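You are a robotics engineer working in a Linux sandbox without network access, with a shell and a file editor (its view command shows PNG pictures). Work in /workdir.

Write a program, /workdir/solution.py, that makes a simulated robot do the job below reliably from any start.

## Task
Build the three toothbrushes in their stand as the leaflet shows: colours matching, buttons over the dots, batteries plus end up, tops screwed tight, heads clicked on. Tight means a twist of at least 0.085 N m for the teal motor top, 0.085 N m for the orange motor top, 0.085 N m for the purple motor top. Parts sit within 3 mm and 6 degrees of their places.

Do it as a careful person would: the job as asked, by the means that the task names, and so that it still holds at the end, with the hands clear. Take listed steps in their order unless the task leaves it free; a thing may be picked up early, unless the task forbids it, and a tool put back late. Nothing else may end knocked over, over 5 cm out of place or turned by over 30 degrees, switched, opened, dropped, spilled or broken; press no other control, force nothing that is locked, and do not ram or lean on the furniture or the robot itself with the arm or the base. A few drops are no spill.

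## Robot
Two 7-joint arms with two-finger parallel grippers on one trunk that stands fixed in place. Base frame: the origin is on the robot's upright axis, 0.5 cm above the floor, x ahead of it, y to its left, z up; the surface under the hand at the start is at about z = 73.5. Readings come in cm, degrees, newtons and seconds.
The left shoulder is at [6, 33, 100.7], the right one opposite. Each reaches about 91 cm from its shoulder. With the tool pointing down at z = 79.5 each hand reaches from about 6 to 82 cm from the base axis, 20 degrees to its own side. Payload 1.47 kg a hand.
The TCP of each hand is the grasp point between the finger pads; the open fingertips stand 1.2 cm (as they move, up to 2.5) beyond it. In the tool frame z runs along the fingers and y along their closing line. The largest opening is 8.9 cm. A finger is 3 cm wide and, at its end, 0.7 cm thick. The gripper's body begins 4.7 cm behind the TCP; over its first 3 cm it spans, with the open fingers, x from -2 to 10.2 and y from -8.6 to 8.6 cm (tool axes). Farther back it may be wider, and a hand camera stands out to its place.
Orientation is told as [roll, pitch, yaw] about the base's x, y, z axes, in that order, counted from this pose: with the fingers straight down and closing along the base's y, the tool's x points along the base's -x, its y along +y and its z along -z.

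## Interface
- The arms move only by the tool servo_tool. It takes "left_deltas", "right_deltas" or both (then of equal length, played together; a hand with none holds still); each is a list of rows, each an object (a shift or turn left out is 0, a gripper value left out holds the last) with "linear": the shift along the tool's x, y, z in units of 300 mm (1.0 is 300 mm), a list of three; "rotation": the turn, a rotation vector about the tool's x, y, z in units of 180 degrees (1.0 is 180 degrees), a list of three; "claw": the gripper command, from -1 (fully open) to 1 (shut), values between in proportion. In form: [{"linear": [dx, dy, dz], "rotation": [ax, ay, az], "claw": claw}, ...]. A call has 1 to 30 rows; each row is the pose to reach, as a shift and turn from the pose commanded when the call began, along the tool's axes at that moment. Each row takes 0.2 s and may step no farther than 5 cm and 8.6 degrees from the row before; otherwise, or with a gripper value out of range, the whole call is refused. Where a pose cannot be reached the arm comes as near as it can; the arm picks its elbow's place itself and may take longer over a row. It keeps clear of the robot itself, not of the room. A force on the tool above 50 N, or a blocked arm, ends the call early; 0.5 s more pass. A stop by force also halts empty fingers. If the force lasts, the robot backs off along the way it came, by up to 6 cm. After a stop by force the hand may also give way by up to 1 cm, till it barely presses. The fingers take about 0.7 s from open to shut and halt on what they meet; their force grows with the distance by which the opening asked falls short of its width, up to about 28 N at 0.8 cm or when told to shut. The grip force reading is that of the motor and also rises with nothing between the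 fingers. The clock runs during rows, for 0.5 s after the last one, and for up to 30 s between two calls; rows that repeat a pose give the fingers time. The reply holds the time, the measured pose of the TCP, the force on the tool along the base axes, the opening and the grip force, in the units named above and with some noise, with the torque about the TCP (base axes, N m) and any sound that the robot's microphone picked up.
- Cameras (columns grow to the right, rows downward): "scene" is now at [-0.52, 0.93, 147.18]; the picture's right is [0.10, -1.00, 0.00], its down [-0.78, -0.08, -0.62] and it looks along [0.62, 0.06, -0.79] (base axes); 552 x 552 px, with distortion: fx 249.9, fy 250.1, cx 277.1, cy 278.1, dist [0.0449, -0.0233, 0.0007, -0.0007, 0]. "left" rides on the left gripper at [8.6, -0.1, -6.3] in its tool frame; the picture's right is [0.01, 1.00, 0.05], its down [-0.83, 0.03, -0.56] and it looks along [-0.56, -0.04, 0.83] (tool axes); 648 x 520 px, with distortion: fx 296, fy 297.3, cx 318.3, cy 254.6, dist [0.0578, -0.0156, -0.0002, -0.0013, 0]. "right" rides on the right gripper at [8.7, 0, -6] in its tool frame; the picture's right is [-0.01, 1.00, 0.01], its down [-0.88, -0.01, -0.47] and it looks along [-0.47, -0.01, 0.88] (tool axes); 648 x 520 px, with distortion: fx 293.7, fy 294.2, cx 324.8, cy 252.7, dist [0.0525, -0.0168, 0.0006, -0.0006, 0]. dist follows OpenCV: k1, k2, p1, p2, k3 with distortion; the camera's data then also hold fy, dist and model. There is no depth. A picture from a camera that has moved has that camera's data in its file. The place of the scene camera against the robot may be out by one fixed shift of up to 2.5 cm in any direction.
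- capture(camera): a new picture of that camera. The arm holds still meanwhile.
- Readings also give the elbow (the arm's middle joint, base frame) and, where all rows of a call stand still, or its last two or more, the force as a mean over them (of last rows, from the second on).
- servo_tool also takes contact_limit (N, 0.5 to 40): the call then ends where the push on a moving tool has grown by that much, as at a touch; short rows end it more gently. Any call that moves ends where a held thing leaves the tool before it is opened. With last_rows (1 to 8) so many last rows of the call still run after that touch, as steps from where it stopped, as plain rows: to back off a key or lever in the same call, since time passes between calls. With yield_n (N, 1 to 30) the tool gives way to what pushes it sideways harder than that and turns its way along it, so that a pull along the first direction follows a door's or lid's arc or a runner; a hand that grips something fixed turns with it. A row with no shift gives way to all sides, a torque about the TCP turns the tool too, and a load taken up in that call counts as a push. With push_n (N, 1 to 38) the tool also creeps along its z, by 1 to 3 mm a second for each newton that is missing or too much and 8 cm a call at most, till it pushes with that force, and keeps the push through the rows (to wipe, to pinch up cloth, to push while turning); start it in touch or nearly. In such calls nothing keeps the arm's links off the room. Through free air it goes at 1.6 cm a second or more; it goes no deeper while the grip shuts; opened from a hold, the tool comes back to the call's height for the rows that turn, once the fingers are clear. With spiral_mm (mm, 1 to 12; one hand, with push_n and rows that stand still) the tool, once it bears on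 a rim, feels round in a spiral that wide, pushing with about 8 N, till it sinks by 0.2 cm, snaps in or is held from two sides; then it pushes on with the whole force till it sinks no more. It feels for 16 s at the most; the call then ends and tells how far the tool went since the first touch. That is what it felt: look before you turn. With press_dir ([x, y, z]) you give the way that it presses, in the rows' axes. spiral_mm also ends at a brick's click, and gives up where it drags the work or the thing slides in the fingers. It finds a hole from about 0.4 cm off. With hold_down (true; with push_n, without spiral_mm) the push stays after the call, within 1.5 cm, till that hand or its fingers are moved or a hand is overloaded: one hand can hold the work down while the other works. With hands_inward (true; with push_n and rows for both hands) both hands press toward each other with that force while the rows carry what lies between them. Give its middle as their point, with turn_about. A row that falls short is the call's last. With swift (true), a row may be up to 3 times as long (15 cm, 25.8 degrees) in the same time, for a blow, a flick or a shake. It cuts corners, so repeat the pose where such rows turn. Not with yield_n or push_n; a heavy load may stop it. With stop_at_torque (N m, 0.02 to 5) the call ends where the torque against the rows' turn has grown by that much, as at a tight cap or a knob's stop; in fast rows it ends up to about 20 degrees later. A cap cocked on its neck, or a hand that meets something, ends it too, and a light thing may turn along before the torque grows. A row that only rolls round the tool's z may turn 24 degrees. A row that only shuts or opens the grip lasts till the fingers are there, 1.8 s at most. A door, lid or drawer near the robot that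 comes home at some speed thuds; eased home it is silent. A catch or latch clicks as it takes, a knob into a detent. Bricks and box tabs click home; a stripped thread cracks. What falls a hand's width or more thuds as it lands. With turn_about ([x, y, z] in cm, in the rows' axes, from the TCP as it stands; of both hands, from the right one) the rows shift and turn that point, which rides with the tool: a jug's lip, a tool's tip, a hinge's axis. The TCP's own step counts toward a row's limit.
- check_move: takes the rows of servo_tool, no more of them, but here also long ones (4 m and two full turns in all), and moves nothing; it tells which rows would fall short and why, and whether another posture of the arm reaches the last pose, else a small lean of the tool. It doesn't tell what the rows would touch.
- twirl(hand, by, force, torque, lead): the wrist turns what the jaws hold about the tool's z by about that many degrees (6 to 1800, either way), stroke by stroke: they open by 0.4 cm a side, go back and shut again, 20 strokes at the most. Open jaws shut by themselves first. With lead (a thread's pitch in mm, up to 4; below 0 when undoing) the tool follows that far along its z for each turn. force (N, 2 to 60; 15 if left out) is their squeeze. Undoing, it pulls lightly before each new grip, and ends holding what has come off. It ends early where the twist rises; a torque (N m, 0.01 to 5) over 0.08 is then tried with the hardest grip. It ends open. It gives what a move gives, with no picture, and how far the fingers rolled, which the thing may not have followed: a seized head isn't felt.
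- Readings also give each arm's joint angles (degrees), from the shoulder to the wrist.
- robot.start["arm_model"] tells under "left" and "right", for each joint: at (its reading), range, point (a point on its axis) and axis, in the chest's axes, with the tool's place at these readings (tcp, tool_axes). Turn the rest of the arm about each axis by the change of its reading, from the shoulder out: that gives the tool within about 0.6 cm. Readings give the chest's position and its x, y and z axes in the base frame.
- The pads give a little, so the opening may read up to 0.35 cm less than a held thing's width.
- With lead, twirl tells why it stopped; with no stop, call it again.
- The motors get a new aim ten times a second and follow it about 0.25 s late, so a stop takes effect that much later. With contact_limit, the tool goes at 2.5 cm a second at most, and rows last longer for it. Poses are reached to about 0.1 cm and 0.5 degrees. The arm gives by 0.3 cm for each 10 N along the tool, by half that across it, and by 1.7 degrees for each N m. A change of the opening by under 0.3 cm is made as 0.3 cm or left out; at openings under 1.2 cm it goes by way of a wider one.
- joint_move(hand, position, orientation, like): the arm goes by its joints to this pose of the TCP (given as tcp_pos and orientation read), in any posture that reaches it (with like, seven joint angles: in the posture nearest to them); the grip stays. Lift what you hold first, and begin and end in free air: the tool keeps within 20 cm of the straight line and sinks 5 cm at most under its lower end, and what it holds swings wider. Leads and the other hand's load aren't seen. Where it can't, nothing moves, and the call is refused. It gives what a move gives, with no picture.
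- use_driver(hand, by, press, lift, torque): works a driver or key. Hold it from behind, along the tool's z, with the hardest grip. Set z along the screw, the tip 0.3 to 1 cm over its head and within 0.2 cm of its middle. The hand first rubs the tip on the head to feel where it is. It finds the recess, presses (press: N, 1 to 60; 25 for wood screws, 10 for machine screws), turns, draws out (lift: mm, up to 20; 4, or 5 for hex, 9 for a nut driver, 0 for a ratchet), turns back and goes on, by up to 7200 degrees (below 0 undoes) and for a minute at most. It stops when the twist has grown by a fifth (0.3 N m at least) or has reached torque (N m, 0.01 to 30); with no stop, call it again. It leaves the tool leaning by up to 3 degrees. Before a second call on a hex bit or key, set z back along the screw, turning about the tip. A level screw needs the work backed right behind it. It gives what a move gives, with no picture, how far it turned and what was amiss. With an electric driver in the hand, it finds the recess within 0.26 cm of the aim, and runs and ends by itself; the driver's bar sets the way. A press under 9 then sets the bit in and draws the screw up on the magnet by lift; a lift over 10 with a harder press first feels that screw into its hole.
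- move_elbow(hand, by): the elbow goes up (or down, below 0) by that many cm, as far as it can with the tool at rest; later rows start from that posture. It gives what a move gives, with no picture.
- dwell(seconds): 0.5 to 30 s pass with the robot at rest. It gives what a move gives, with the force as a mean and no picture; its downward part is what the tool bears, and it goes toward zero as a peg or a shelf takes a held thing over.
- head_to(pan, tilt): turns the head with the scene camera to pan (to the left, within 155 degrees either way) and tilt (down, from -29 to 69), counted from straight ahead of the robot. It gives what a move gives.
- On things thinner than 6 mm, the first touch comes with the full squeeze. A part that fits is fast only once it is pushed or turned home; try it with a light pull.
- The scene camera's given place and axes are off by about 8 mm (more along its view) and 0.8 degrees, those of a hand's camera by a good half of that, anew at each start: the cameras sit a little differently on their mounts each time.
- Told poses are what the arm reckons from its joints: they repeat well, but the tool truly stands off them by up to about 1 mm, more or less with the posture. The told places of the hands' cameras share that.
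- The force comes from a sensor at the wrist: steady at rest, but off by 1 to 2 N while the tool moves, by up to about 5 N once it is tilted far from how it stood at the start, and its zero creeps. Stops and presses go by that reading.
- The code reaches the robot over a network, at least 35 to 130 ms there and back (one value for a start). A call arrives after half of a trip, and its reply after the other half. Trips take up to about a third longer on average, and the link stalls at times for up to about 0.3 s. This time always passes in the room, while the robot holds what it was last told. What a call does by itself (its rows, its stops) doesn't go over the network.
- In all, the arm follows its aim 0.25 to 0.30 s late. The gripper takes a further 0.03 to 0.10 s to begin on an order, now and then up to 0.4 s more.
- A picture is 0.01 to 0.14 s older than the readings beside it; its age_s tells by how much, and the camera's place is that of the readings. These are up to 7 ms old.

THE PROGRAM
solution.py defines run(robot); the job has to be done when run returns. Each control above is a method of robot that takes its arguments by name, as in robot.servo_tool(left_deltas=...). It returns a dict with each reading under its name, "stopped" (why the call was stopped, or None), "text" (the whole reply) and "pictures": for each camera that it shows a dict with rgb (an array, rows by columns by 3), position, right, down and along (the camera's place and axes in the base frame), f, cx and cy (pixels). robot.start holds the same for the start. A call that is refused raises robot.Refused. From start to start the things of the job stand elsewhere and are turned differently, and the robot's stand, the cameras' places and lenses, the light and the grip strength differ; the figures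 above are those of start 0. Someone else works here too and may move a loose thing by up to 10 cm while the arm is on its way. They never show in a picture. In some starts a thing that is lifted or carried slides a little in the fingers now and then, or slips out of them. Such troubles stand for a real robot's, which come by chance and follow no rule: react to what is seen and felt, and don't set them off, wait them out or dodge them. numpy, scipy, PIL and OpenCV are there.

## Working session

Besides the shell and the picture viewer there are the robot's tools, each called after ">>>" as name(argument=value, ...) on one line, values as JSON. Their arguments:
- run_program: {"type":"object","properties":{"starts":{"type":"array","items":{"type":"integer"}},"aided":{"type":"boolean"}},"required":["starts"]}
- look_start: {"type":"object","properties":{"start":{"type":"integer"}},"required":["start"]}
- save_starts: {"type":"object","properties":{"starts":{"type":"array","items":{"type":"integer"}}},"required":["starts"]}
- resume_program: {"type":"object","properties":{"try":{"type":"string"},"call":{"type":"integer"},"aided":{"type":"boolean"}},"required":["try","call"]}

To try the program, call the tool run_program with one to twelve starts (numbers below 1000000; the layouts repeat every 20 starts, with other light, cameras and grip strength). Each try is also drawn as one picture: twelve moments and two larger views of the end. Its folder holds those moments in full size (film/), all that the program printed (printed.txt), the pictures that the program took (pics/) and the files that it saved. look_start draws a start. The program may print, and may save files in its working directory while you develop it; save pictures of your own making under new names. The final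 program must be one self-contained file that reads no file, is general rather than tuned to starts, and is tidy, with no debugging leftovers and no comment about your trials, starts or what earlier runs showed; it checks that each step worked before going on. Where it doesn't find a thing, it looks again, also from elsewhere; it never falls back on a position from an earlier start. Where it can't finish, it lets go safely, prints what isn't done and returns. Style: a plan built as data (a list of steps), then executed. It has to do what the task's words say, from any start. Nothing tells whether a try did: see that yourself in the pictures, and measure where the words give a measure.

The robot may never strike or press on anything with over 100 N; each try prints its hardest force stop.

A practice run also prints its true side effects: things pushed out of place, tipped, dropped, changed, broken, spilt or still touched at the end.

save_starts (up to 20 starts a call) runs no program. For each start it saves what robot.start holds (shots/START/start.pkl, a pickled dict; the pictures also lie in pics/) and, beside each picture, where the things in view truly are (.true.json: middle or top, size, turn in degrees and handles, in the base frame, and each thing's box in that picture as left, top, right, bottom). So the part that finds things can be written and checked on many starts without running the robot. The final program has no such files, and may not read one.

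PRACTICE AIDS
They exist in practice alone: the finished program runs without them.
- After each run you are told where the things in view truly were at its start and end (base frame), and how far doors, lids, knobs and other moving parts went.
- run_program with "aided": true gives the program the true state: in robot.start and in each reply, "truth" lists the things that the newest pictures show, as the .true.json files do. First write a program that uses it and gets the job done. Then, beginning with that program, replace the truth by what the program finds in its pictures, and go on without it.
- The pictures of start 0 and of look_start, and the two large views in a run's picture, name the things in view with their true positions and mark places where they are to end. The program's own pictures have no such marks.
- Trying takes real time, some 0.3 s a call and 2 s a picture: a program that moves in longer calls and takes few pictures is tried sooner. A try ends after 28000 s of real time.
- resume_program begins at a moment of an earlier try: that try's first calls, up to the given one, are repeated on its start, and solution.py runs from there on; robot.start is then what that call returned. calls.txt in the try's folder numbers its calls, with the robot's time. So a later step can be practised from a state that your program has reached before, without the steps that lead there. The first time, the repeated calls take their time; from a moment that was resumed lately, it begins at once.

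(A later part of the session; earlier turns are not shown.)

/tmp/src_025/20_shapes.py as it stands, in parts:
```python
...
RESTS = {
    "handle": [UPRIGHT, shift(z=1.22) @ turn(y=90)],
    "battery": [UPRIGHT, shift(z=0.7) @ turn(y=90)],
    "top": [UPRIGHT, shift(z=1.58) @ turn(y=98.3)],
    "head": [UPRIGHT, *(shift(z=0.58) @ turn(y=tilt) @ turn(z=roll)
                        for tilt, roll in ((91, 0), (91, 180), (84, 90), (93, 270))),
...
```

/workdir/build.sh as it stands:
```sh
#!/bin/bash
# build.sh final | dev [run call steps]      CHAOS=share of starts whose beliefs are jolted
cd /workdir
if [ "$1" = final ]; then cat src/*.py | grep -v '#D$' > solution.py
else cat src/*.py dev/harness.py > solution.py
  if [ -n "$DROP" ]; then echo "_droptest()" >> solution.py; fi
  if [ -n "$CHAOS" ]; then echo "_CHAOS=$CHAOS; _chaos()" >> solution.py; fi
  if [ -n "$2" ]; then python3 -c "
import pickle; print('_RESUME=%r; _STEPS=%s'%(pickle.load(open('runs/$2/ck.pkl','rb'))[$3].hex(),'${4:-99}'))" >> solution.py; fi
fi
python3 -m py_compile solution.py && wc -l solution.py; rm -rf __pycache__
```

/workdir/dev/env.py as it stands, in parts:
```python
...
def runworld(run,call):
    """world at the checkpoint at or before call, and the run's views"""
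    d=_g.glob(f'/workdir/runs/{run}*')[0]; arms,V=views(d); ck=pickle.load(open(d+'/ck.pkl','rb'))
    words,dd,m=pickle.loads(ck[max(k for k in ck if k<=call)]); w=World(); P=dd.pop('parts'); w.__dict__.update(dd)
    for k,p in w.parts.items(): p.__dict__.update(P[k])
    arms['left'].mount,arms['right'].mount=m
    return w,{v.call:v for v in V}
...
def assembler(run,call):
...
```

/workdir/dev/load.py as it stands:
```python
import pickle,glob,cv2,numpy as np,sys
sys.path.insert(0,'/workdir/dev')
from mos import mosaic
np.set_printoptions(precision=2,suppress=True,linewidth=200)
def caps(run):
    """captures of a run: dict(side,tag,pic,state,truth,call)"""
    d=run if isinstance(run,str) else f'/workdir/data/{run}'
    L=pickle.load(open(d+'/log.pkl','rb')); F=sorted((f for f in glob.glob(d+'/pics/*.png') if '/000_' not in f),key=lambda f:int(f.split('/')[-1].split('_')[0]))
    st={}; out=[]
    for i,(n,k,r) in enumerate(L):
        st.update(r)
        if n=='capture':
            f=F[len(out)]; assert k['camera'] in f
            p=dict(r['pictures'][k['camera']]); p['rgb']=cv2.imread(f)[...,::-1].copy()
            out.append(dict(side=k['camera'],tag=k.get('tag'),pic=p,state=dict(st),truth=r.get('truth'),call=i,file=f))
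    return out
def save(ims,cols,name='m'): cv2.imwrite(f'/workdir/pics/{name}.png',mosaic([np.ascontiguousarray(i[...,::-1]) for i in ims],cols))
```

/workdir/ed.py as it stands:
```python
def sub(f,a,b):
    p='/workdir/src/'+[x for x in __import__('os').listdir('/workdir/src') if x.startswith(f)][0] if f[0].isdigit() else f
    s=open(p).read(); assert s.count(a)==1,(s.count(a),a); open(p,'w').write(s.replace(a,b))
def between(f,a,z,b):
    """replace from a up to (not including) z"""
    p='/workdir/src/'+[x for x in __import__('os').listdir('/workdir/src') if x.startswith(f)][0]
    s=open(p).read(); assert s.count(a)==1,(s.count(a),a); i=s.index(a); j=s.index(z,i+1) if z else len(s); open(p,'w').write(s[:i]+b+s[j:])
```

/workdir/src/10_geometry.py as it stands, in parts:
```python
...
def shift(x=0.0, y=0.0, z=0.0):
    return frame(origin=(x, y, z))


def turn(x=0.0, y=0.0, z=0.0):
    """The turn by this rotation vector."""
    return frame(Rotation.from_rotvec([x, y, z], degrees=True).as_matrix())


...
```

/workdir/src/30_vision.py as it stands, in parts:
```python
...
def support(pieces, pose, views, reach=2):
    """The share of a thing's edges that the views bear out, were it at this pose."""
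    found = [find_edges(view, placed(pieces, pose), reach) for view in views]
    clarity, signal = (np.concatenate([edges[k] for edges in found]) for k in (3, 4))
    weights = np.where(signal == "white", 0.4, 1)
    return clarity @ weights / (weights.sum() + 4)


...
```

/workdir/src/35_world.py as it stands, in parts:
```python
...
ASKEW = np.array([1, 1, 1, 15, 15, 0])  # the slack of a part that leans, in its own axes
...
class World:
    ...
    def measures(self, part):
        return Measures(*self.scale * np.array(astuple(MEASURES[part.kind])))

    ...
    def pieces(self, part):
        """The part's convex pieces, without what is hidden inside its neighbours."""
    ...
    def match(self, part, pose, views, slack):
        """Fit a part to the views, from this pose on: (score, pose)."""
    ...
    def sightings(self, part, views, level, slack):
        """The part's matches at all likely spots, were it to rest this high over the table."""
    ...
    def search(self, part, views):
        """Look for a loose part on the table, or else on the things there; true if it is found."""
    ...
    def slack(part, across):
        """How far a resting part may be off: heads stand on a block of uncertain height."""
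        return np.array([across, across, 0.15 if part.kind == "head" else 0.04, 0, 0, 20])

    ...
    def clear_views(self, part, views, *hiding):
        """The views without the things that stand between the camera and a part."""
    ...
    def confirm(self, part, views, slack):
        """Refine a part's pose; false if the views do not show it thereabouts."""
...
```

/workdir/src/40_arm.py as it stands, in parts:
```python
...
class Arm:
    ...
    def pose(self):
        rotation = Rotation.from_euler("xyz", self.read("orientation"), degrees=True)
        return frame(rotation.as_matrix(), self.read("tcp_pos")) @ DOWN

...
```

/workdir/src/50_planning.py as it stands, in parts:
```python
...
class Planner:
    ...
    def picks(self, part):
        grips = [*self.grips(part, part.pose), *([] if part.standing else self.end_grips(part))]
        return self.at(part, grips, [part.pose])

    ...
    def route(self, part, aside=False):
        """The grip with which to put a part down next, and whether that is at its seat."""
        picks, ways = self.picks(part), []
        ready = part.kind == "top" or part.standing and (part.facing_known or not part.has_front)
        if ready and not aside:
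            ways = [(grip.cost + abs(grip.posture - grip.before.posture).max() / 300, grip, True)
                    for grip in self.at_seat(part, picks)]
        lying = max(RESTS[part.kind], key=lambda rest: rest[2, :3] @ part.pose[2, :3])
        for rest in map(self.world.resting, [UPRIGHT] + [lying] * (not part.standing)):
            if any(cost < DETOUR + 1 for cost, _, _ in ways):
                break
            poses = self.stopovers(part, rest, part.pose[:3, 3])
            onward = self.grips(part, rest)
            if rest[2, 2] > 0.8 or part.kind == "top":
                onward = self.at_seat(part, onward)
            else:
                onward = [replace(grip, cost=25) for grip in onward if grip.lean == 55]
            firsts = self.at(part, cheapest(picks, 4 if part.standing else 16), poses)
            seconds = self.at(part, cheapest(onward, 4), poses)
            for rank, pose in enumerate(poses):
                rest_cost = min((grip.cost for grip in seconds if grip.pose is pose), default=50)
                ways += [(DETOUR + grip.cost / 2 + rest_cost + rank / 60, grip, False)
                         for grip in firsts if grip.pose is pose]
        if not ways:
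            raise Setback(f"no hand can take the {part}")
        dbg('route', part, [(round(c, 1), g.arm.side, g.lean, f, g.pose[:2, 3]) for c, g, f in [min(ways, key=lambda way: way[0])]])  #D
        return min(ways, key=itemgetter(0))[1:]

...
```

```bash
cd /workdir && ./dg 028_start154 1007 1136 200 | tail -30; ./py - <<'E'
from env import *
ims=[]
for run,cs in (('028_start147',(863,866)),('028_start154',(1131,1134))):
    w,V=runworld(run,cs[1])
    ks=[k for k in sorted(V) if k<=cs[1]][-2:]
    print(ks)
    ims+= [V[k].rgb for k in ks]
save(ims,2)
E
```

```text
[1007 1510s] FUMBLE teal head [-0.  0. -0.]
[1007 1510s] SETBACK fumbled
[1061 1571s] search teal head 0 12 0.67 ERR[ 0.08  0.06 -0.42] yaw -129.5 tilt 84.0/105
[1068 1585s] confirm teal head 2 0.53 0.60 ASKEW moved [ 0.23 -0.2  -0.49] [  3.97 -15.13   6.99] ERR[ 0.01  0.2  -0.03] yaw -122.7 tilt 68.5/105
[1074 1598s] confirm orange head 2 0.92 0.92  moved [-0.02  0.05 -0.04] [ 0.    0.   -1.06] ERR[ 0.   -0.    0.04] yaw -1.3 tilt 0.0/0
[1074 1598s] front orange head True ERR[ 0.   -0.    0.04] yaw -1.0 tilt 0.0/0
[1074 1598s] route orange head [(2.0, 'right', 0, False, array([50., -8.]))]
[1078 1602s] there orange head False 0.87 ERR[ 0.   -0.    0.04] yaw -1.0 tilt 0.0/0
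[1080 1607s] gap orange head 1.07 1.17 28.00 [0.3, 0.4, 0.1]
[1082 1608s] gripped ERR[ 0.01 -0.01  0.02] yaw -1.2 tilt 0.3/0
[1088 1616s] hold orange head [0.38 0.38 0.  ] [0. 0. 0.] 0.00 before ERR[ 0.01 -0.05 -0.06] yaw -1.1 tilt 0.0/0 after ERR[ 0.01 -0.05 -0.06] yaw -1.1 tilt 0.0/0
[1090 1623s] lowered orange head [ 0.14  0.   -0.01] [0.3, 0.5, 0.1] ERR[ 0.04 -0.04  0.01] yaw -1.1 tilt 0.0/0
[1101 1643s] confirm teal head 2 0.64 0.64  moved [ 0.02 -0.   -0.03] [-0.    0.   -0.41] ERR[ 0.04  0.18 -0.06] yaw -123.1 tilt 68.5/105
[1107 1659s] confirm purple head 2 0.94 0.94  moved [ 0.04  0.01 -0.02] [ 0.   0.  -1.3] ERR[-0.02 -0.01  0.08] yaw -0.1 tilt 0.0/0
[1107 1659s] front purple head True ERR[-0.01 -0.01  0.08] yaw 0.1 tilt 0.0/0
[1107 1659s] route purple head [(2.0, 'right', 0, False, array([56.,  0.]))]
[1111 1663s] there purple head False 0.92 ERR[-0.01 -0.01  0.08] yaw 0.1 tilt 0.0/0
[1113 1667s] gap purple head 1.07 1.17 28.00 [0.5, 0.5, 0.2]
[1115 1668s] gripped ERR[ 0.01 -0.03  0.07] yaw 0.1 tilt 0.1/0
[1121 1675s] hold purple head [0.4 0.4 0.6] [0. 0. 0.] 0.00 before ERR[0.03 0.01 0.01] yaw 0.0 tilt 0.1/0 after ERR[0.03 0.01 0.01] yaw 0.0 tilt 0.1/0
[1123 1682s] lowered purple head [0.04 0.04 0.05] [0.1, 0.4, 0.3] ERR[ 0.03 -0.    0.07] yaw 0.0 tilt 0.1/0
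[1134 1702s] confirm teal head 2 0.64 0.64  moved [-0.01  0.01 -0.02] [-0.    0.   -0.05] ERR[ 0.03  0.18 -0.08] yaw -123.1 tilt 68.5/105
[1134 1702s] SETBACK no hand can take the teal head
[863, 866]
[1131, 1134]
```

View /workdir/pics/m.png

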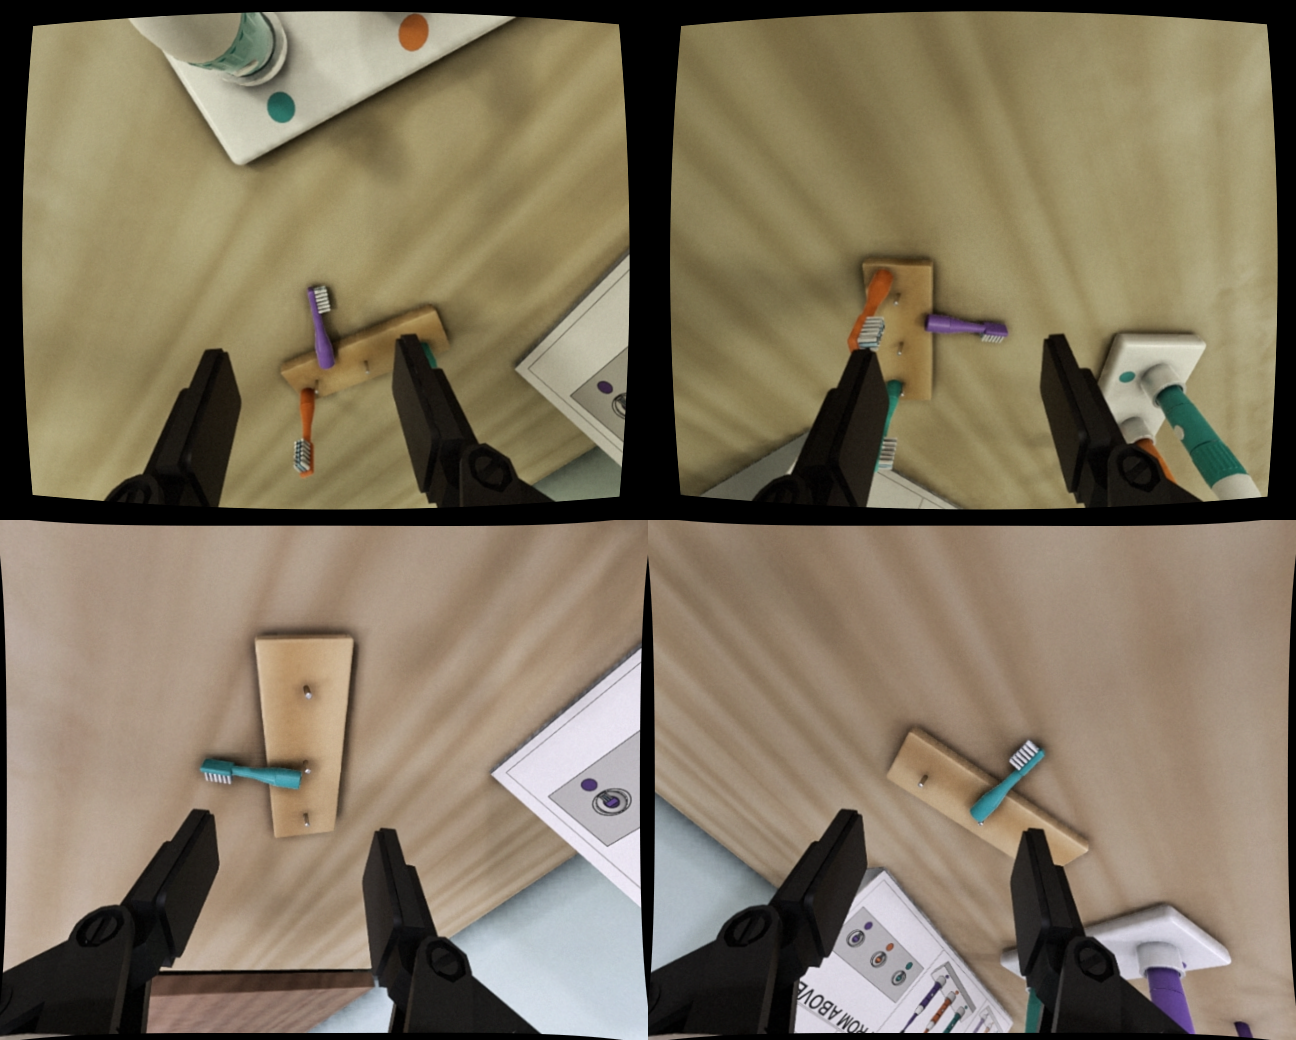

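```bash
cd /workdir && cat > dev/h2.py <<'E'
from env import *
for run,c in (('028_start147',866),('028_start154',1068)):
    A,w,L=assembler(run,c); _,V=runworld(run,c)
    part=w.parts['head','purple' if '147' in run else 'teal']
    ks=[k for k in sorted(V) if k<=c]
    sweep=[V[k] for k in ks[-14:-2]]; close=[V[k] for k in ks[-2:]]
    print(run, w.search(part,sweep), np.degrees(np.arccos(part.pose[2,2])).round(1), w.confirm(part,close,w.slack(part,.5)), np.degrees(np.arccos(part.pose[2,2])).round(1), part.pose[2].round(2), w.table)
    vs=w.clear_views(part,close)
    print(' support',support(w.pieces(part),part.pose,vs))
    h=w.measures(part).length/2
    for name,T in (('flipx',turn(x=180)),('flipy',turn(y=180)),('roll180',turn(z=180))):
        s,p=w.match(part,part.pose@shift(z=h)@T@shift(z=-h),vs,ASKEW); print('  ',name,round(s,2),np.degrees(np.arccos(p[2,2])).round(1))
    P=A.planner; picks=P.picks(part)
    print(' picks',[(g.arm.side,g.lean,round(g.width,1),round(g.cost,1)) for g in picks])
    try: g,s=P.route(part); print(' route',g.arm.side,g.lean,g.pose[2,2],g.cost)
    except Setback as e: print(e)
E
./py h2.py
```

```text
028_start147 True 91.0 True 102.0 [-0.98 -0.   -0.21 76.26] 74.37166292271155
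 support 0.9496528111272474
   flipx 0.49 68.2
   flipy 0.4 83.2
   roll180 0.69 101.4
 picks [('left', -85, np.float64(1.2), np.float64(2.0)), ('left', -75, np.float64(1.2), np.float64(0.9)), ('left', -65, np.float64(1.2), np.float64(2.9)), ('right', -110, np.float64(1.2), np.float64(4.6)), ('right', -98, np.float64(1.2), np.float64(1.8)), ('right', -85, np.float64(1.2), np.float64(1.4)), ('right', -75, np.float64(1.2), np.float64(0.9)), ('right', -65, np.float64(1.2), np.float64(1.6)), ('right', 85, np.float64(1.2), np.float64(2.4)), ('right', 98, np.float64(1.2), np.float64(1.3)), ('right', 110, np.float64(1.2), np.float64(1.6))]
no hand can take the purple brush's head
028_start154 True 84.0 True 68.5 [-0.03  0.93  0.37 74.68] 74.38579933022108
 support 0.7041055006004856
   flipx 0.44 101.4
   flipy 0.66 107.9
   roll180 0.5 74.2
 picks []
no hand can take the teal brush's head
```

```bash
cd /workdir && grep -n "def confirm(" -A 16 src/35_world.py; grep -n "def search" -A 16 src/35_world.py; grep -n "_droptest" -A 40 dev/harness.py | head -70; cat > dev/h3.py <<'E'
from env import *
import time
for run,c in (('028_start154',1068),):
    A,w,L=assembler(run,c); _,V=runworld(run,c)
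    part=w.parts['head','purple' if '147' in run else 'teal']
    ks=[k for k in sorted(V) if k<=c]
    sweep=[V[k] for k in ks[-14:-2]]; close=[V[k] for k in ks[-2:]]
    for nm,vs in (('sweep',sweep),('close',close)):
      for level, slack in ((0, w.slack(part, 1)), (0.7, ASKEW), (1.5, ASKEW)):
        t=time.time(); part.pose=None
        s,p=max(w.sightings(part,vs,level,slack),key=itemgetter(0)); print(nm,level,round(s,2),np.degrees(np.arccos(p[2,2])).round(1),round(time.time()-t,1))
    w.search(part,sweep); vs=w.clear_views(part,close)
    l=w.measures(part).length
    for z in (0,-1,1):
        t=time.time(); s,p=w.match(part,part.pose@shift(z=l+z)@turn(y=180),vs,ASKEW); print(z,round(s,2),np.degrees(np.arccos(p[2,2])).round(1),round(time.time()-t,2))
E
./py h3.py
```

```text
334:    def confirm(self, part, views, slack):
335-        """Refine a part's pose; false if the views do not show it thereabouts."""
336-        views = self.clear_views(part, views)
337-        enough = FOUND_MOUNTED if part.mounted else FOUND
338-        matches = [self.match(part, part.pose, views, slack)]
339-        if matches[0][0] < enough or not part.upright:
340-            matches += [self.match(part, part.pose @ shift(z=z), views, ASKEW) for z in (0, -1, 1)]
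341-        score, pose = max(matches, key=itemgetter(0))
342-        dbg('confirm', part, len(views), matches[0][0], score, 'ASKEW' * bool(score > matches[0][0]), 'moved', (pose - part.pose)[:3, 3], rotvec(pose @ inv(part.pose)), versus(part, pose, self))  #D
343-        if score < enough:
344-            return False
345-        part.pose = pose
346-        return True
347-
348-    def find_front(self, part, views):
349-        """Turn a standing part's pose till its button or bristles are where the views show them."""
350-        def shows_front(pose):
292:    def search(self, part, views):
293-        """Look for a loose part on the table, or else on the things there; true if it is found."""
294-        part.pose, part.facing_known = None, False
295-        views = [view.without(map(self.body, self.alike(part))) for view in views]
296-        for level, slack in ((0, self.slack(part, 1)), (0.7, ASKEW), (1.5, ASKEW)):
297-            sightings = self.sightings(part, views, level, slack)
298-            score, pose = max(sightings, key=itemgetter(0), default=(0, None))
299-            dbg('search', part, level, len(views), score, score and versus(part, pose, self))  #D
300-            if score > FOUND:
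301-                part.pose = pose
302-                return True
303-        return False
304-
305-    @staticmethod
306-    def slack(part, across):
307-        """How far a resting part may be off: heads stand on a block of uncertain height."""
308-        return np.array([across, across, 0.15 if part.kind == "head" else 0.04, 0, 0, 20])
98:def _droptest():
99-    pick,seton,close=Assembler.pick,Assembler.set_on,Assembler.close_on
100-    def _pick(a,part,grip):
101-        pick(a,part,grip); r=np.random.default_rng(len(_LOG))
102-        if not getattr(part,'_dropped',0) and r.random()<.3:
103-            part._dropped=1; _fumble(a,part,grip.arm,r,r.choice([0,0,r.uniform(0,.15),r.uniform(0,.5)])); raise Setback('fumbled')
104-    def _seton(a,part,grip):
105-        r=np.random.default_rng(len(_LOG)+9999)
106-        if not getattr(part,'_dropped',0) and r.random()<.12:
107-            part._dropped=1; a.bring(grip.arm,grip.hover,grip.posture); d=r.choice([0,.5,2.5])*turn(z=r.uniform(0,360))[:3,0]
108-            if norm(d): grip.arm.slide(shift(*d)@grip.arm.aim)
109-            dbg('OVERSEAT',d); _fumble(a,part,grip.arm,r,1); raise Setback('fumbled')
110-        seton(a,part,grip)
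111-    def _close(a,part,grip):
112-        if not part.standing and grip.width<2:
113-            arm,tool=grip.arm,grip.pose@grip.grasp
114-            if not arm.slide(tool,step=.5,contact_limit=6):
115-                arm.slide(shift(z=-1)@tool,step=.1,contact_limit=3); dbg('TOUCH',part,grip.lean,arm.over(tool),arm.height(arm.pose),arm.read('wrist_force')); arm.rise(1)
116-        close(a,part,grip)
117-    Assembler.pick=_pick
118-    _p=print
119-    globals().update(print=lambda t,*a:None if t.startswith('Could') else _p(t[:80]))
sweep 0 0.67 84.0 2.7
sweep 0.7 0.74 105.6 3.1
sweep 1.5 0.74 105.6 3.3
close 0 0.54 91.0 1.2
close 0.7 0.76 105.6 1.5
close 1.5 0.76 105.5 1.7
0 0.7 107.6 0.02
-1 0.7 107.6 0.02
1 0.66 107.9 0.02
```

```bash
cd /workdir && python3 - <<'E'
from ed import *
sub('35','''            matches += [self.match(part, part.pose @ shift(z=z), views, ASKEW) for z in (0, -1, 1)]
''','''            reverse = part.pose @ shift(z=self.measures(part).length) @ turn(y=180)
            matches += [self.match(part, pose @ shift(z=z), views, ASKEW)
                        for pose, z in product((part.pose, reverse), (0, -1, 1))]
''')
sub('50','''        lying = max(RESTS[part.kind], key=lambda rest: rest[2, :3] @ part.pose[2, :3])
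''','''        lying = max(RESTS[part.kind], key=lambda rest: rest[2, :3] @ part.pose[2, :3])
        lying = shift(z=0.25) @ lying  # room for fingertips that reach far round it
''')
E
./py h2.py
```

```text
028_start147 True 91.0 True 102.0 [-0.98 -0.   -0.21 76.26] 74.37166292271155
 support 0.9496528111272474
   flipx 0.49 68.2
   flipy 0.4 83.2
   roll180 0.69 101.4
 picks [('left', -85, np.float64(1.2), np.float64(2.0)), ('left', -75, np.float64(1.2), np.float64(0.9)), ('left', -65, np.float64(1.2), np.float64(2.9)), ('right', -110, np.float64(1.2), np.float64(4.6)), ('right', -98, np.float64(1.2), np.float64(1.8)), ('right', -85, np.float64(1.2), np.float64(1.4)), ('right', -75, np.float64(1.2), np.float64(0.9)), ('right', -65, np.float64(1.2), np.float64(1.6)), ('right', 85, np.float64(1.2), np.float64(2.4)), ('right', 98, np.float64(1.2), np.float64(1.3)), ('right', 110, np.float64(1.2), np.float64(1.6))]
 route left -75 -0.017452406437283463 0.8845866500650357
028_start154 True 84.0 True 107.6 [ 0.02  0.95 -0.3  76.77] 74.38579933022108
 support 0.8014755845955668
   flipx 0.51 74.0
   flipy 0.6 68.6
   roll180 0.43 101.8
 picks [('right', -85, np.float64(1.2), np.float64(4.2)), ('right', -75, np.float64(1.2), np.float64(2.7)), ('right', -65, np.float64(1.2), np.float64(1.2)), ('right', -55, np.float64(1.2), np.float64(1.1)), ('right', -45, np.float64(1.2), np.float64(1.3)), ('right', 75, np.float64(1.2), np.float64(2.2)), ('right', 85, np.float64(1.2), np.float64(3.7))]
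 route right -45 1.0 1.2757685464468353
```

```bash
cd /workdir && grep -n "reverse\|room for fingertips" src/*.py && sed -n 84,125p dev/harness.py
```

```text
src/35_world.py:340:            reverse = part.pose @ shift(z=self.measures(part).length) @ turn(y=180)
src/35_world.py:342:                        for pose, z in product((part.pose, reverse), (0, -1, 1))]
src/50_planning.py:140:        lying = shift(z=0.25) @ lying  # room for fingertips that reach far round it
        jolt(a,part,.1); ok=loc(a,part); jolt(a,part,.1); jolt(a,None,.12*(part.kind in('handle','battery'))); return ok
    Assembler.locate=locate
    ins=Assembler.inspect
    def inspect(a,part):
        jolt(a,None,.03); return ins(a,part)
    Assembler.inspect=inspect

def _fumble(a,part,arm,r,share):
    """let the held part fall, somewhere between its place and the stand"""
    d=(a.world.stand-arm.pose)[:3,3]*[1,1,0]; d=d*min(share,8/norm(d)) if share<1 else d*0
    up=max(0,10-arm.height(arm.pose))*(norm(d)>.5)
    if up: arm.rise(up)
    if norm(d)>.5: arm.slide(shift(*d)@arm.aim)
    arm.set_gap(arm.gap+.8); arm.link('dwell',seconds=.5); arm.set_gap(0); dbg('FUMBLE',part,d)
def _droptest():
    pick,seton,close=Assembler.pick,Assembler.set_on,Assembler.close_on
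    def _pick(a,part,grip):
        pick(a,part,grip); r=np.random.default_rng(len(_LOG))
        if not getattr(part,'_dropped',0) and r.random()<.3:
            part._dropped=1; _fumble(a,part,grip.arm,r,r.choice([0,0,r.uniform(0,.15),r.uniform(0,.5)])); raise Setback('fumbled')
    def _seton(a,part,grip):
        r=np.random.default_rng(len(_LOG)+9999)
        if not getattr(part,'_dropped',0) and r.random()<.12:
            part._dropped=1; a.bring(grip.arm,grip.hover,grip.posture); d=r.choice([0,.5,2.5])*turn(z=r.uniform(0,360))[:3,0]
            if norm(d): grip.arm.slide(shift(*d)@grip.arm.aim)
            dbg('OVERSEAT',d); _fumble(a,part,grip.arm,r,1); raise Setback('fumbled')
        seton(a,part,grip)
    def _close(a,part,grip):
        if not part.standing and grip.width<2:
            arm,tool=grip.arm,grip.pose@grip.grasp
            if not arm.slide(tool,step=.5,contact_limit=6):
                arm.slide(shift(z=-1)@tool,step=.1,contact_limit=3); dbg('TOUCH',part,grip.lean,arm.over(tool),arm.height(arm.pose),arm.read('wrist_force')); arm.rise(1)
        close(a,part,grip)
    Assembler.pick=_pick
    _p=print
    globals().update(print=lambda t,*a:None if t.startswith('Could') else _p(t[:80]))
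```

```bash
cd /workdir && sed -i "s/and r.random()<.3:/and r.random()<(.85 if part.kind=='head' else .08):/" dev/harness.py && DROP=1 ./build.sh dev
```

```text
1965 solution.py
```

>>> run_program(starts=[167,174,172,173,175,176,177,178,179,169], aided=true)

```text
start 167: the program ran to its end; ended at 1767 s after 1169 calls; force stops 0; side effects: none; picture: runs/030_start167/film.png
truly, at the start (base frame, cm): toothbrush stand middle [57.9, 1.8, 76.1], turned 69.0 degrees; teal toothbrush handle middle [41.9, 18.4, 77.9], turned -100.0 degrees; toothbrush battery middle [52.8, 23.2, 76.8], turned 96.0 degrees; orange toothbrush handle middle [46.4, 3.5, 77.9], turned 137.0 degrees; toothbrush battery middle [41.2, 28.1, 76.8], turned 128.0 degrees; purple toothbrush handle middle [67.6, 1.6, 77.9], turned 8.0 degrees; toothbrush battery middle [70.3, 29.5, 76.8], turned -13.0 degrees; teal motor top middle [58.7, -32.5, 75.5], turned -149.0 degrees; teal brush head middle [76.8, -11.9, 78.8], turned -117.0 degrees; orange motor top middle [59.5, -16.0, 75.5], turned -163.0 degrees; orange brush head middle [72.9, -22.1, 78.8], turned -107.0 degrees; purple motor top middle [51.1, -26.2, 75.5], turned -44.0 degrees; purple brush head middle [75.5, -14.8, 78.8], turned -119.0 degrees; battery block middle [53.8, 29.8, 75.2], turned -34.0 degrees; peg block middle [74.4, -16.2, 75.5], turned -111.0 degrees
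truly, at the end (base frame, cm): toothbrush stand middle [57.9, 1.8, 76.1], turned 69.0 degrees; teal toothbrush handle middle [54.9, -4.8, 79.5], turned 70.0 degrees; orange toothbrush handle middle [57.5, 2.0, 79.5], turned 70.0 degrees; purple toothbrush handle middle [60.2, 8.8, 79.5], turned 69.0 degrees; teal motor top middle [54.9, -4.8, 85.1], turned 12.0 degrees; teal brush head middle [55.1, -4.9, 89.6], turned 69.0 degrees; orange motor top middle [57.5, 2.0, 85.1], turned -89.0 degrees; orange brush head middle [57.8, 1.9, 89.6], turned 70.0 degrees; purple motor top middle [60.2, 8.8, 85.1], turned -130.0 degrees; purple brush head middle [60.4, 8.7, 89.6], turned 68.0 degrees; battery block middle [53.8, 29.8, 75.2], turned -34.0 degrees
All done.

start 174: the program ran to its end; ended at 1988 s after 1303 calls; force stops 0; side effects: none; picture: runs/030_start174/film.png
truly, at the start (base frame, cm): toothbrush stand middle [67.2, -14.8, 76.1], turned -155.0 degrees; teal toothbrush handle middle [50.9, 25.2, 78.0], turned -20.0 degrees; toothbrush battery middle [44.1, -7.7, 76.8], turned -120.0 degrees; orange toothbrush handle middle [54.9, 24.4, 78.0], turned 97.0 degrees; toothbrush battery middle [58.7, 8.3, 76.8], turned -122.0 degrees; purple toothbrush handle middle [41.8, 1.7, 78.0], turned -81.0 degrees; toothbrush battery middle [57.8, 14.9, 76.8], turned 96.0 degrees; teal motor top middle [46.8, -20.3, 75.5], turned -111.0 degrees; teal brush head middle [71.4, -40.9, 78.8], turned -54.0 degrees; orange motor top middle [66.3, -24.8, 75.5], turned 180.0 degrees; orange brush head middle [67.1, -36.9, 78.8], turned -57.0 degrees; purple motor top middle [56.8, -27.6, 75.5], turned 148.0 degrees; purple brush head middle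 [66.3, -31.1, 78.8], turned -61.0 degrees; peg block middle [68.5, -36.9, 75.5], turned -61.0 degrees
truly, at the end (base frame, cm): toothbrush stand middle [67.2, -14.8, 76.1], turned -155.0 degrees; teal toothbrush handle middle [74.0, -12.1, 79.5], turned -155.0 degrees; orange toothbrush handle middle [67.4, -15.2, 79.5], turned -155.0 degrees; purple toothbrush handle middle [60.7, -18.2, 79.5], turned -156.0 degrees; teal motor top middle [74.0, -12.1, 85.0], turned -162.0 degrees; teal brush head middle [73.9, -11.9, 89.6], turned -155.0 degrees; orange motor top middle [67.4, -15.2, 85.0], turned -13.0 degrees; orange brush head middle [67.3, -15.0, 89.6], turned -155.0 degrees; purple motor top middle [60.7, -18.2, 85.0], turned 70.0 degrees; purple brush head middle [60.7, -18.0, 89.6], turned -156.0 degrees
All done.

start 172: the program ran to its end; ended at 2299 s after 1489 calls; force stops 0; side effects: none; picture: runs/030_start172/film.png
truly, at the start (base frame, cm): toothbrush stand middle [51.8, -1.4, 75.3], turned -96.0 degrees; teal toothbrush handle middle [32.8, 0.7, 77.3], turned -66.0 degrees; toothbrush battery middle [67.5, 20.2, 76.0], turned -65.0 degrees; orange toothbrush handle middle [40.3, 1.2, 77.3], turned -71.0 degrees; toothbrush battery middle [35.5, 25.0, 76.0], turned -123.0 degrees; purple toothbrush handle middle [64.9, 6.8, 77.3], turned -8.0 degrees; toothbrush battery middle [53.8, 32.2, 76.0], turned -47.0 degrees; teal motor top middle [58.7, -15.5, 74.6], turned 140.0 degrees; teal brush head middle [58.9, -27.2, 78.2], turned -114.0 degrees; orange motor top middle [46.1, -43.4, 74.6], turned 68.0 degrees; orange brush head middle [58.4, -36.1, 78.2], turned -95.0 degrees; purple motor top middle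 [37.9, -6.0, 74.6], turned 157.0 degrees; purple brush head middle [59.4, -30.5, 78.2], turned -55.0 degrees; battery block middle [59.4, 23.9, 76.0], turned -107.0 degrees; peg block middle [58.1, -32.7, 74.6], turned -91.0 degrees; leaflet middle [81.2, -17.0, 86.6], turned -90.0 degrees
truly, at the end (base frame, cm): toothbrush stand middle [51.8, -1.4, 75.3], turned -96.0 degrees; teal toothbrush handle middle [53.0, 6.4, 79.0], turned -96.0 degrees; orange toothbrush handle middle [52.2, -1.5, 79.0], turned -96.0 degrees; purple toothbrush handle middle [51.4, -9.3, 79.0], turned -94.0 degrees; teal motor top middle [53.0, 6.4, 84.9], turned -101.0 degrees; teal brush head middle [52.8, 6.5, 89.9], turned -97.0 degrees; orange motor top middle [52.2, -1.5, 84.9], turned -27.0 degrees; orange brush head middle [52.0, -1.5, 89.9], turned -96.0 degrees; purple motor top middle [51.4, -9.3, 84.9], turned 1.0 degrees; purple brush head middle [51.2, -9.3, 89.9], turned -96.0 degrees; peg block middle [58.1, -32.7, 74.6], turned -91.0 degrees; battery block middle [59.4, 23.9, 76.0], turned -107.0 degrees
All done.

start 173: the program ran to its end; ended at 1715 s after 1134 calls; force stops 0; side effects: none; picture: runs/030_start173/film.png
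truly, at the start (base frame, cm): toothbrush stand middle [49.6, -0.9, 76.2], turned 118.0 degrees; teal toothbrush handle middle [33.6, 22.6, 78.3], turned -104.0 degrees; toothbrush battery middle [38.1, 20.5, 77.0], turned -38.0 degrees; orange toothbrush handle middle [66.6, 3.7, 78.3], turned 90.0 degrees; toothbrush battery middle [45.5, 17.8, 77.0], turned 107.0 degrees; purple toothbrush handle middle [69.9, 21.6, 78.3], turned 158.0 degrees; toothbrush battery middle [53.6, 30.6, 77.0], turned 26.0 degrees; teal motor top middle [39.1, -20.1, 75.6], turned -148.0 degrees; teal brush head middle [72.8, -27.3, 79.2], turned -74.0 degrees; orange motor top middle [59.6, -38.1, 75.6], turned -159.0 degrees; orange brush head middle [69.7, -22.5, 79.2], turned -87.0 degrees; purple motor top middle [41.0, -27.7, 75.6], turned -128.0 degrees; purple brush head middle [71.6, -33.4, 79.2], turned -87.0 degrees; battery block middle [55.5, 20.2, 75.3], turned -60.0 degrees; peg block middle [72.2, -27.3, 75.6], turned -87.0 degrees
truly, at the end (base frame, cm): toothbrush stand middle [49.6, -1.0, 76.2], turned 118.0 degrees; teal toothbrush handle middle [53.0, -8.2, 80.0], turned 120.0 degrees; orange toothbrush handle middle [49.2, -1.2, 80.0], turned 117.0 degrees; purple toothbrush handle middle [45.4, 5.8, 80.0], turned 118.0 degrees; teal motor top middle [53.0, -8.2, 86.0], turned -162.0 degrees; teal brush head middle [53.2, -8.1, 91.0], turned 119.0 degrees; orange motor top middle [49.2, -1.2, 86.0], turned -1.0 degrees; orange brush head middle [49.4, -1.1, 91.0], turned 117.0 degrees; purple motor top middle [45.4, 5.8, 86.0], turned 1.0 degrees; purple brush head middle [45.6, 6.0, 91.0], turned 118.0 degrees; battery block middle [55.5, 20.2, 75.3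], turned -60.0 degrees
All done.

start 175: the program ran to its end; ended at 1605 s after 1083 calls; force stops 0; side effects: none; picture: runs/030_start175/film.png
truly, at the start (base frame, cm): toothbrush stand middle [46.8, 7.5, 75.2], turned -1.0 degrees; teal toothbrush handle middle [37.9, 22.6, 77.1], turned -74.0 degrees; toothbrush battery middle [42.6, 29.6, 75.9], turned -121.0 degrees; orange toothbrush handle middle [34.7, 42.1, 77.1], turned -93.0 degrees; toothbrush battery middle [58.3, 39.3, 75.9], turned -49.0 degrees; purple toothbrush handle middle [40.1, 36.7, 77.1], turned 43.0 degrees; toothbrush battery middle [58.5, 23.3, 75.9], turned 120.0 degrees; teal motor top middle [44.5, -7.7, 74.6], turned 8.0 degrees; teal brush head middle [44.1, -20.2, 78.0], turned -48.0 degrees; orange motor top middle [56.6, -14.2, 74.6], turned -172.0 degrees; orange brush head middle [45.2, -22.7, 78.0], turned -27.0 degrees; purple motor top middle [59.1, -20.5, 74.6], turned 39.0 degrees; purple brush head middle [39.1, -19.6, 78.0], turned -26.0 degrees; peg block middle [42.6, -21.1, 74.7], turned -40.0 degrees; battery block middle [51.6, 30.8, 74.4], turned -80.0 degrees
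truly, at the end (base frame, cm): toothbrush stand middle [46.8, 7.5, 75.2], turned -1.0 degrees; teal toothbrush handle middle [39.6, 8.1, 78.6], turned -3.0 degrees; orange toothbrush handle middle [46.9, 7.9, 78.6], turned -1.0 degrees; purple toothbrush handle middle [54.0, 7.7, 78.6], turned -3.0 degrees; teal motor top middle [39.6, 8.1, 84.0], turned 145.0 degrees; teal brush head middle [39.6, 7.8, 88.6], turned -2.0 degrees; orange motor top middle [46.9, 7.9, 84.0], turned 15.0 degrees; orange brush head middle [46.9, 7.6, 88.6], turned -2.0 degrees; purple motor top middle [54.0, 7.7, 84.0], turned -154.0 degrees; purple brush head middle [54.0, 7.5, 88.6], turned -1.0 degrees; battery block middle [51.6, 30.8, 74.4], turned -80.0 degrees; peg block middle [42.6, -21.1, 74.7], turned -40.0 degrees
All done.

start 176: the program ran to its end; ended at 1468 s after 925 calls; force stops 0; side effects: none; picture: runs/030_start176/film.png
truly, at the start (base frame, cm): toothbrush stand middle [62.7, -0.9, 75.2], turned -60.0 degrees; teal toothbrush handle middle [40.7, 27.7, 76.9], turned 154.0 degrees; toothbrush battery middle [40.5, 15.2, 75.8], turned -16.0 degrees; orange toothbrush handle middle [42.7, 19.7, 76.9], turned 46.0 degrees; toothbrush battery middle [52.3, 11.3, 75.8], turned 13.0 degrees; purple toothbrush handle middle [63.4, 32.9, 76.9], turned -91.0 degrees; toothbrush battery middle [33.5, 26.4, 75.8], turned 89.0 degrees; teal motor top middle [55.7, -47.7, 74.6], turned -152.0 degrees; teal brush head middle [43.4, -14.7, 77.8], turned -50.0 degrees; orange motor top middle [66.0, -25.2, 74.6], turned 97.0 degrees; orange brush head middle [47.6, -21.3, 77.8], turned -28.0 degrees; purple motor top middle [46.7, 1.1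, 74.6], turned 166.0 degrees; purple brush head middle [50.7, -23.5, 77.8], turned -71.0 degrees; battery block middle [57.5, 25.2, 75.8], turned -40.0 degrees; peg block middle [48.4, -19.9, 74.7], turned -64.0 degrees
truly, at the end (base frame, cm): toothbrush stand middle [62.6, -0.9, 75.2], turned -60.0 degrees; teal toothbrush handle middle [59.5, 5.2, 78.4], turned -60.0 degrees; orange toothbrush handle middle [63.0, -0.8, 78.4], turned -60.0 degrees; purple toothbrush handle middle [66.5, -6.7, 78.4], turned -59.0 degrees; teal motor top middle [59.5, 5.2, 83.7], turned -44.0 degrees; teal brush head middle [59.3, 5.1, 88.0], turned -60.0 degrees; orange motor top middle [63.0, -0.8, 83.7], turned -56.0 degrees; orange brush head middle [62.8, -0.9, 88.0], turned -59.0 degrees; purple motor top middle [66.5, -6.7, 83.7], turned -49.0 degrees; purple brush head middle [66.3, -6.8, 88.0], turned -59.0 degrees; battery block middle [57.5, 25.2, 75.8], turned -40.0 degrees; peg block middle [48.4, -19.9, 74.7], turned -64.0 degrees
All done.

start 177: the program ran to its end; ended at 1672 s after 1132 calls; force stops 0; side effects: none; picture: runs/030_start177/film.png
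truly, at the start (base frame, cm): toothbrush stand middle [46.0, 7.0, 76.0], turned 175.0 degrees; teal toothbrush handle middle [47.6, -17.3, 77.8], turned -145.0 degrees; toothbrush battery middle [66.4, 32.8, 76.7], turned 12.0 degrees; orange toothbrush handle middle [49.2, 36.8, 77.8], turned -59.0 degrees; toothbrush battery middle [68.8, -6.9, 76.7], turned 126.0 degrees; purple toothbrush handle middle [33.2, 19.5, 77.8], turned -104.0 degrees; toothbrush battery middle [43.0, -1.0, 76.7], turned -132.0 degrees; teal motor top middle [53.5, -2.7, 75.5], turned 96.0 degrees; teal brush head middle [55.4, -21.7, 78.7], turned -73.0 degrees; orange motor top middle [33.7, -14.8, 75.4], turned -136.0 degrees; orange brush head middle [59.8, -24.6, 78.7], turned -55.0 degrees; purple motor top middle [41.5, -23.1, 75.5], turned 106.0 degrees; purple brush head middle [63.4, -30.9, 78.7], turned -29.0 degrees; peg block middle [60.8, -25.6, 75.5], turned -55.0 degrees; battery block middle [61.3, 24.9, 75.2], turned -37.0 degrees
truly, at the end (base frame, cm): toothbrush stand middle [46.0, 7.1, 76.0], turned 175.0 degrees; teal toothbrush handle middle [52.9, 6.1, 79.3], turned 177.0 degrees; orange toothbrush handle middle [46.0, 6.7, 79.3], turned 174.0 degrees; purple toothbrush handle middle [39.0, 7.3, 79.3], turned 174.0 degrees; teal motor top middle [52.9, 6.1, 84.6], turned 160.0 degrees; teal brush head middle [52.9, 6.3, 89.0], turned 175.0 degrees; orange motor top middle [46.0, 6.7, 84.6], turned 158.0 degrees; orange brush head middle [46.0, 6.9, 89.0], turned 176.0 degrees; purple motor top middle [39.0, 7.3, 84.6], turned -5.0 degrees; purple brush head middle [39.0, 7.5, 89.0], turned 175.0 degrees; peg block middle [60.8, -25.6, 75.5], turned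 -55.0 degrees; battery block middle [61.3, 24.9, 75.2], turned -37.0 degrees
All done.

start 178: the program ran to its end; ended at 1703 s after 1136 calls; force stops 0; side effects: none; picture: runs/030_start178/film.png
truly, at the start (base frame, cm): toothbrush stand middle [49.8, -20.4, 76.2], turned -125.0 degrees; teal toothbrush handle middle [64.4, -13.8, 78.2], turned -91.0 degrees; toothbrush battery middle [62.5, -2.7, 77.0], turned 79.0 degrees; orange toothbrush handle middle [41.8, 25.2, 78.2], turned 5.0 degrees; toothbrush battery middle [51.5, -3.0, 77.0], turned 171.0 degrees; purple toothbrush handle middle [35.1, 10.7, 78.2], turned 123.0 degrees; toothbrush battery middle [64.9, 3.8, 77.0], turned 85.0 degrees; teal motor top middle [61.4, -33.0, 75.6], turned 66.0 degrees; teal brush head middle [52.9, -34.5, 79.2], turned -77.0 degrees; orange motor top middle [35.7, -36.6, 75.6], turned 175.0 degrees; orange brush head middle [48.1, -42.9, 79.2], turned -118.0 degrees; purple motor top middle [33.1, -23.3, 75.6], turned -48.0 degrees; purple brush head middle [51.1, -39.5, 79.2], turned -84.0 degrees; peg block middle [51.3, -40.5, 75.7], turned -115.0 degrees; battery block middle [50.8, 9.7, 75.3], turned -105.0 degrees; leaflet middle [77.3, -24.3, 87.6], turned -94.0 degrees
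truly, at the end (base frame, cm): toothbrush stand middle [49.8, -20.4, 76.2], turned -126.0 degrees; teal toothbrush handle middle [54.7, -14.3, 79.9], turned -124.0 degrees; orange toothbrush handle middle [50.2, -20.6, 79.9], turned -124.0 degrees; purple toothbrush handle middle [45.6, -27.0, 79.9], turned -125.0 degrees; teal motor top middle [54.7, -14.3, 85.8], turned -175.0 degrees; teal brush head middle [54.5, -14.1, 90.6], turned -126.0 degrees; orange motor top middle [50.2, -20.6, 85.8], turned -122.0 degrees; orange brush head middle [49.9, -20.5, 90.6], turned -125.0 degrees; purple motor top middle [45.6, -27.0, 85.8], turned -150.0 degrees; purple brush head middle [47.4, -31.7, 76.2], turned -86.0 degrees; peg block middle [51.3, -40.5, 75.7], turned -115.0 degrees
Not done: set the purple brush's head on; click the purple brush's head home; se

start 179: the program ran to its end; ended at 221 s after 134 calls; force stops 0; side effects: tb handle purple is still touched; picture: runs/030_start179/film.png
truly, at the start (base frame, cm): toothbrush stand middle [71.8, -5.1, 75.1], turned 12.0 degrees; teal toothbrush handle middle [78.3, 11.9, 77.0], turned 84.0 degrees; toothbrush battery middle [49.6, 18.5, 75.9], turned 108.0 degrees; orange toothbrush handle middle [52.3, 5.1, 77.0], turned -167.0 degrees; toothbrush battery middle [52.2, 26.3, 75.9], turned -19.0 degrees; purple toothbrush handle middle [70.7, 12.7, 77.0], turned -179.0 degrees; toothbrush battery middle [57.6, 19.8, 75.9], turned 167.0 degrees; teal motor top middle [55.6, -26.2, 74.5], turned 52.0 degrees; teal brush head middle [65.8, -23.9, 78.0], turned -99.0 degrees; orange motor top middle [51.2, -16.0, 74.5], turned -128.0 degrees; orange brush head middle [68.7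, -21.4, 78.0], turned -116.0 degrees; purple motor top middle [64.2, -34.8, 74.5], turned -107.0 degrees; purple brush head middle [71.5, -16.3, 78.0], turned -123.0 degrees; peg block middle [69.7, -19.2, 74.6], turned -117.0 degrees
truly, at the end (base frame, cm): toothbrush stand middle [71.8, -5.1, 75.1], turned 12.0 degrees; teal toothbrush handle middle [78.3, 11.9, 77.0], turned 84.0 degrees; toothbrush battery middle [49.6, 18.5, 75.9], turned 108.0 degrees; orange toothbrush handle middle [52.3, 5.1, 77.0], turned -167.0 degrees; toothbrush battery middle [52.2, 26.3, 75.9], turned -19.0 degrees; purple toothbrush handle middle [79.1, -3.2, 82.7], turned 12.0 degrees; toothbrush battery middle [57.6, 19.8, 75.9], turned 167.0 degrees; teal motor top middle [55.6, -26.2, 74.5], turned 52.0 degrees; teal brush head middle [65.8, -23.9, 78.0], turned -99.0 degrees; orange motor top middle [51.2, -16.0, 74.5], turned -128.0 degrees; orange brush head middle [68.7, -21.4, 78.0], turned -116.0 degrees; purple brush head middle [71.5, -16.3, 78.0], turned -123.0 degrees; peg block middle [69.7, -19.2, 74.6], turned -117.0 degrees; leaflet middle [97.6, -16.1, 86.6], turned -88.0 degrees; battery block middle [80.2, 26.7, 74.2], turned -133.0 degrees
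CRASH

start 169: the program ran to its end; ended at 1704 s after 1114 calls; force stops 0; side effects: none; picture: runs/030_start169/film.png
truly, at the start (base frame, cm): toothbrush stand middle [62.0, 0.1, 75.4], turned -92.0 degrees; teal toothbrush handle middle [81.4, -0.1, 77.3], turned -2.0 degrees; toothbrush battery middle [76.0, 9.4, 76.1], turned 100.0 degrees; orange toothbrush handle middle [38.6, 28.2, 77.3], turned 73.0 degrees; toothbrush battery middle [44.3, -4.8, 76.1], turned -159.0 degrees; purple toothbrush handle middle [75.4, -4.9, 77.3], turned -39.0 degrees; toothbrush battery middle [49.1, 1.5, 76.1], turned -97.0 degrees; teal motor top middle [61.3, -41.2, 74.7], turned -60.0 degrees; teal brush head middle [70.8, -17.4, 78.2], turned -65.0 degrees; orange motor top middle [51.0, -8.0, 74.8], turned 17.0 degrees; orange brush head middle [70.8, -20.8, 78.2], turned -62.0 degrees; purple motor top middle [55.3, -18.2, 74.8], turned -9.0 degrees; purple brush head middle [74.3, -22.3, 78.2], turned -81.0 degrees; battery block middle [62.0, 26.4, 74.5], turned -84.0 degrees; peg block middle [72.6, -19.4, 74.8], turned -76.0 degrees
truly, at the end (base frame, cm): toothbrush stand middle [62.0, 0.1, 75.4], turned -92.0 degrees; teal toothbrush handle middle [62.7, 7.6, 78.9], turned -91.0 degrees; orange toothbrush handle middle [62.5, 0.1, 78.9], turned -91.0 degrees; purple toothbrush handle middle [62.1, -7.4, 78.9], turned -92.0 degrees; teal motor top middle [62.7, 7.6, 84.6], turned -78.0 degrees; teal brush head middle [62.5, 7.6, 89.3], turned -92.0 degrees; orange motor top middle [62.5, 0.1, 84.6], turned -109.0 degrees; orange brush head middle [62.2, 0.1, 89.3], turned -92.0 degrees; purple motor top middle [62.1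, -7.4, 84.6], turned -8.0 degrees; purple brush head middle [67.9, -11.9, 75.0], turned 147.0 degrees
Not done: set the purple brush's head on; click the purple brush's head home; se
```

```bash
cd /workdir && ./dg 030_start179 120 140 260 | tail -8; grep -h -A25 Traceback runs/030_start179/*.txt | tail -22 | cut -c1-200; ./sm 030 "SETBACK (?!fumbled)|FUMBLE" 110 2>/dev/null | head -5; for s in 178 169; do ./sm 030_start$s "SETBACK|FUMBLE|OVERSEAT" 130; done
```

```text
[124 207s] there purple handle False 0.90 ERR[0.01 0.05 0.05] yaw -0.2 tilt 0.0/0
[126 212s] gap purple handle 2.44 2.46 27.90 [0.2, -1.5, -0.1]
[128 213s] gripped ERR[-0.01  0.04  0.05] yaw -0.4 tilt 0.0/0
[134 220s] hold purple handle [0.64 0.66 1.11] [0. 0. 0.] 0.00 before ERR[ 0.03  0.05 -0.01] yaw -0.3 tilt 0.3/0 after ERR[ 0.03  0.05 -0.01] yaw -0.3 tilt 0.3/0
[134 220s] CRASH Traceback (most recent call last):
[134 220s] real s 330.20 cpu 34.32
[134 220s] CRASH Traceback (most recent call last):
  File "solution.py", line 341, in fit
    points, normals, offsets, clarity, signal = find_edges(view, placed(pieces, now), reach)
                                                ~~~~~~~~~~^^^^^^^^^^^^^^^^^^^^^^^^^^^^^^^^^^
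  File "solution.py", line 301, in find_edges
    points, normals, signal = visible_edges(view, pieces)
                              ~~~~~~~~~~~~~^^^^^^^^^^^^^^
  File "solution.py", line 278, in visible_edges
    normals.append(outward[np.searchsorted(run, marks, "right") - 1])
                   ~~~~~~~^^^^^^^^^^^^^^^^^^^^^^^^^^^^^^^^^^^^^^^^^^
IndexError: index 32 is out of bounds for axis 0 with size 32

[134 220s] real s 330.20 cpu 34.32
=== 030_start167
[232 349s] FUMBLE orange battery [ 0. -0. -0.]
[756 1171s] FUMBLE purple head [-1.82  1.86 -0.  ]
[929 1428s] FUMBLE orange head [-0.  0. -0.]
=== 030_start169
=== 030_start178
[687 1101s] FUMBLE teal head [-0.  0. -0.]
[687 1101s] SETBACK fumbled
[798 1253s] FUMBLE orange head [ 0.  0. -0.]
[798 1253s] SETBACK fumbled
[942 1451s] FUMBLE purple head [-0.31  7.99 -0.  ]
[942 1451s] SETBACK fumbled
[1010 1535s] SETBACK the purple head has moved
[1058 1610s] SETBACK the purple head is not to be seen
[1119 1681s] SETBACK no hand can take the purple head
=== 030_start169
[301 486s] FUMBLE purple battery [ 0.75  0.2  -0.  ]
[301 486s] SETBACK fumbled
[878 1393s] FUMBLE orange head [-0.46  1.29 -0.  ]
[878 1393s] SETBACK fumbled
[991 1549s] FUMBLE purple head [-3.68  7.04 -0.  ]
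[991 1549s] SETBACK fumbled
[1053 1622s] SETBACK no hand can take the purple head
[1075 1653s] SETBACK no hand can take the purple head
[1097 1683s] SETBACK no hand can take the purple head
```

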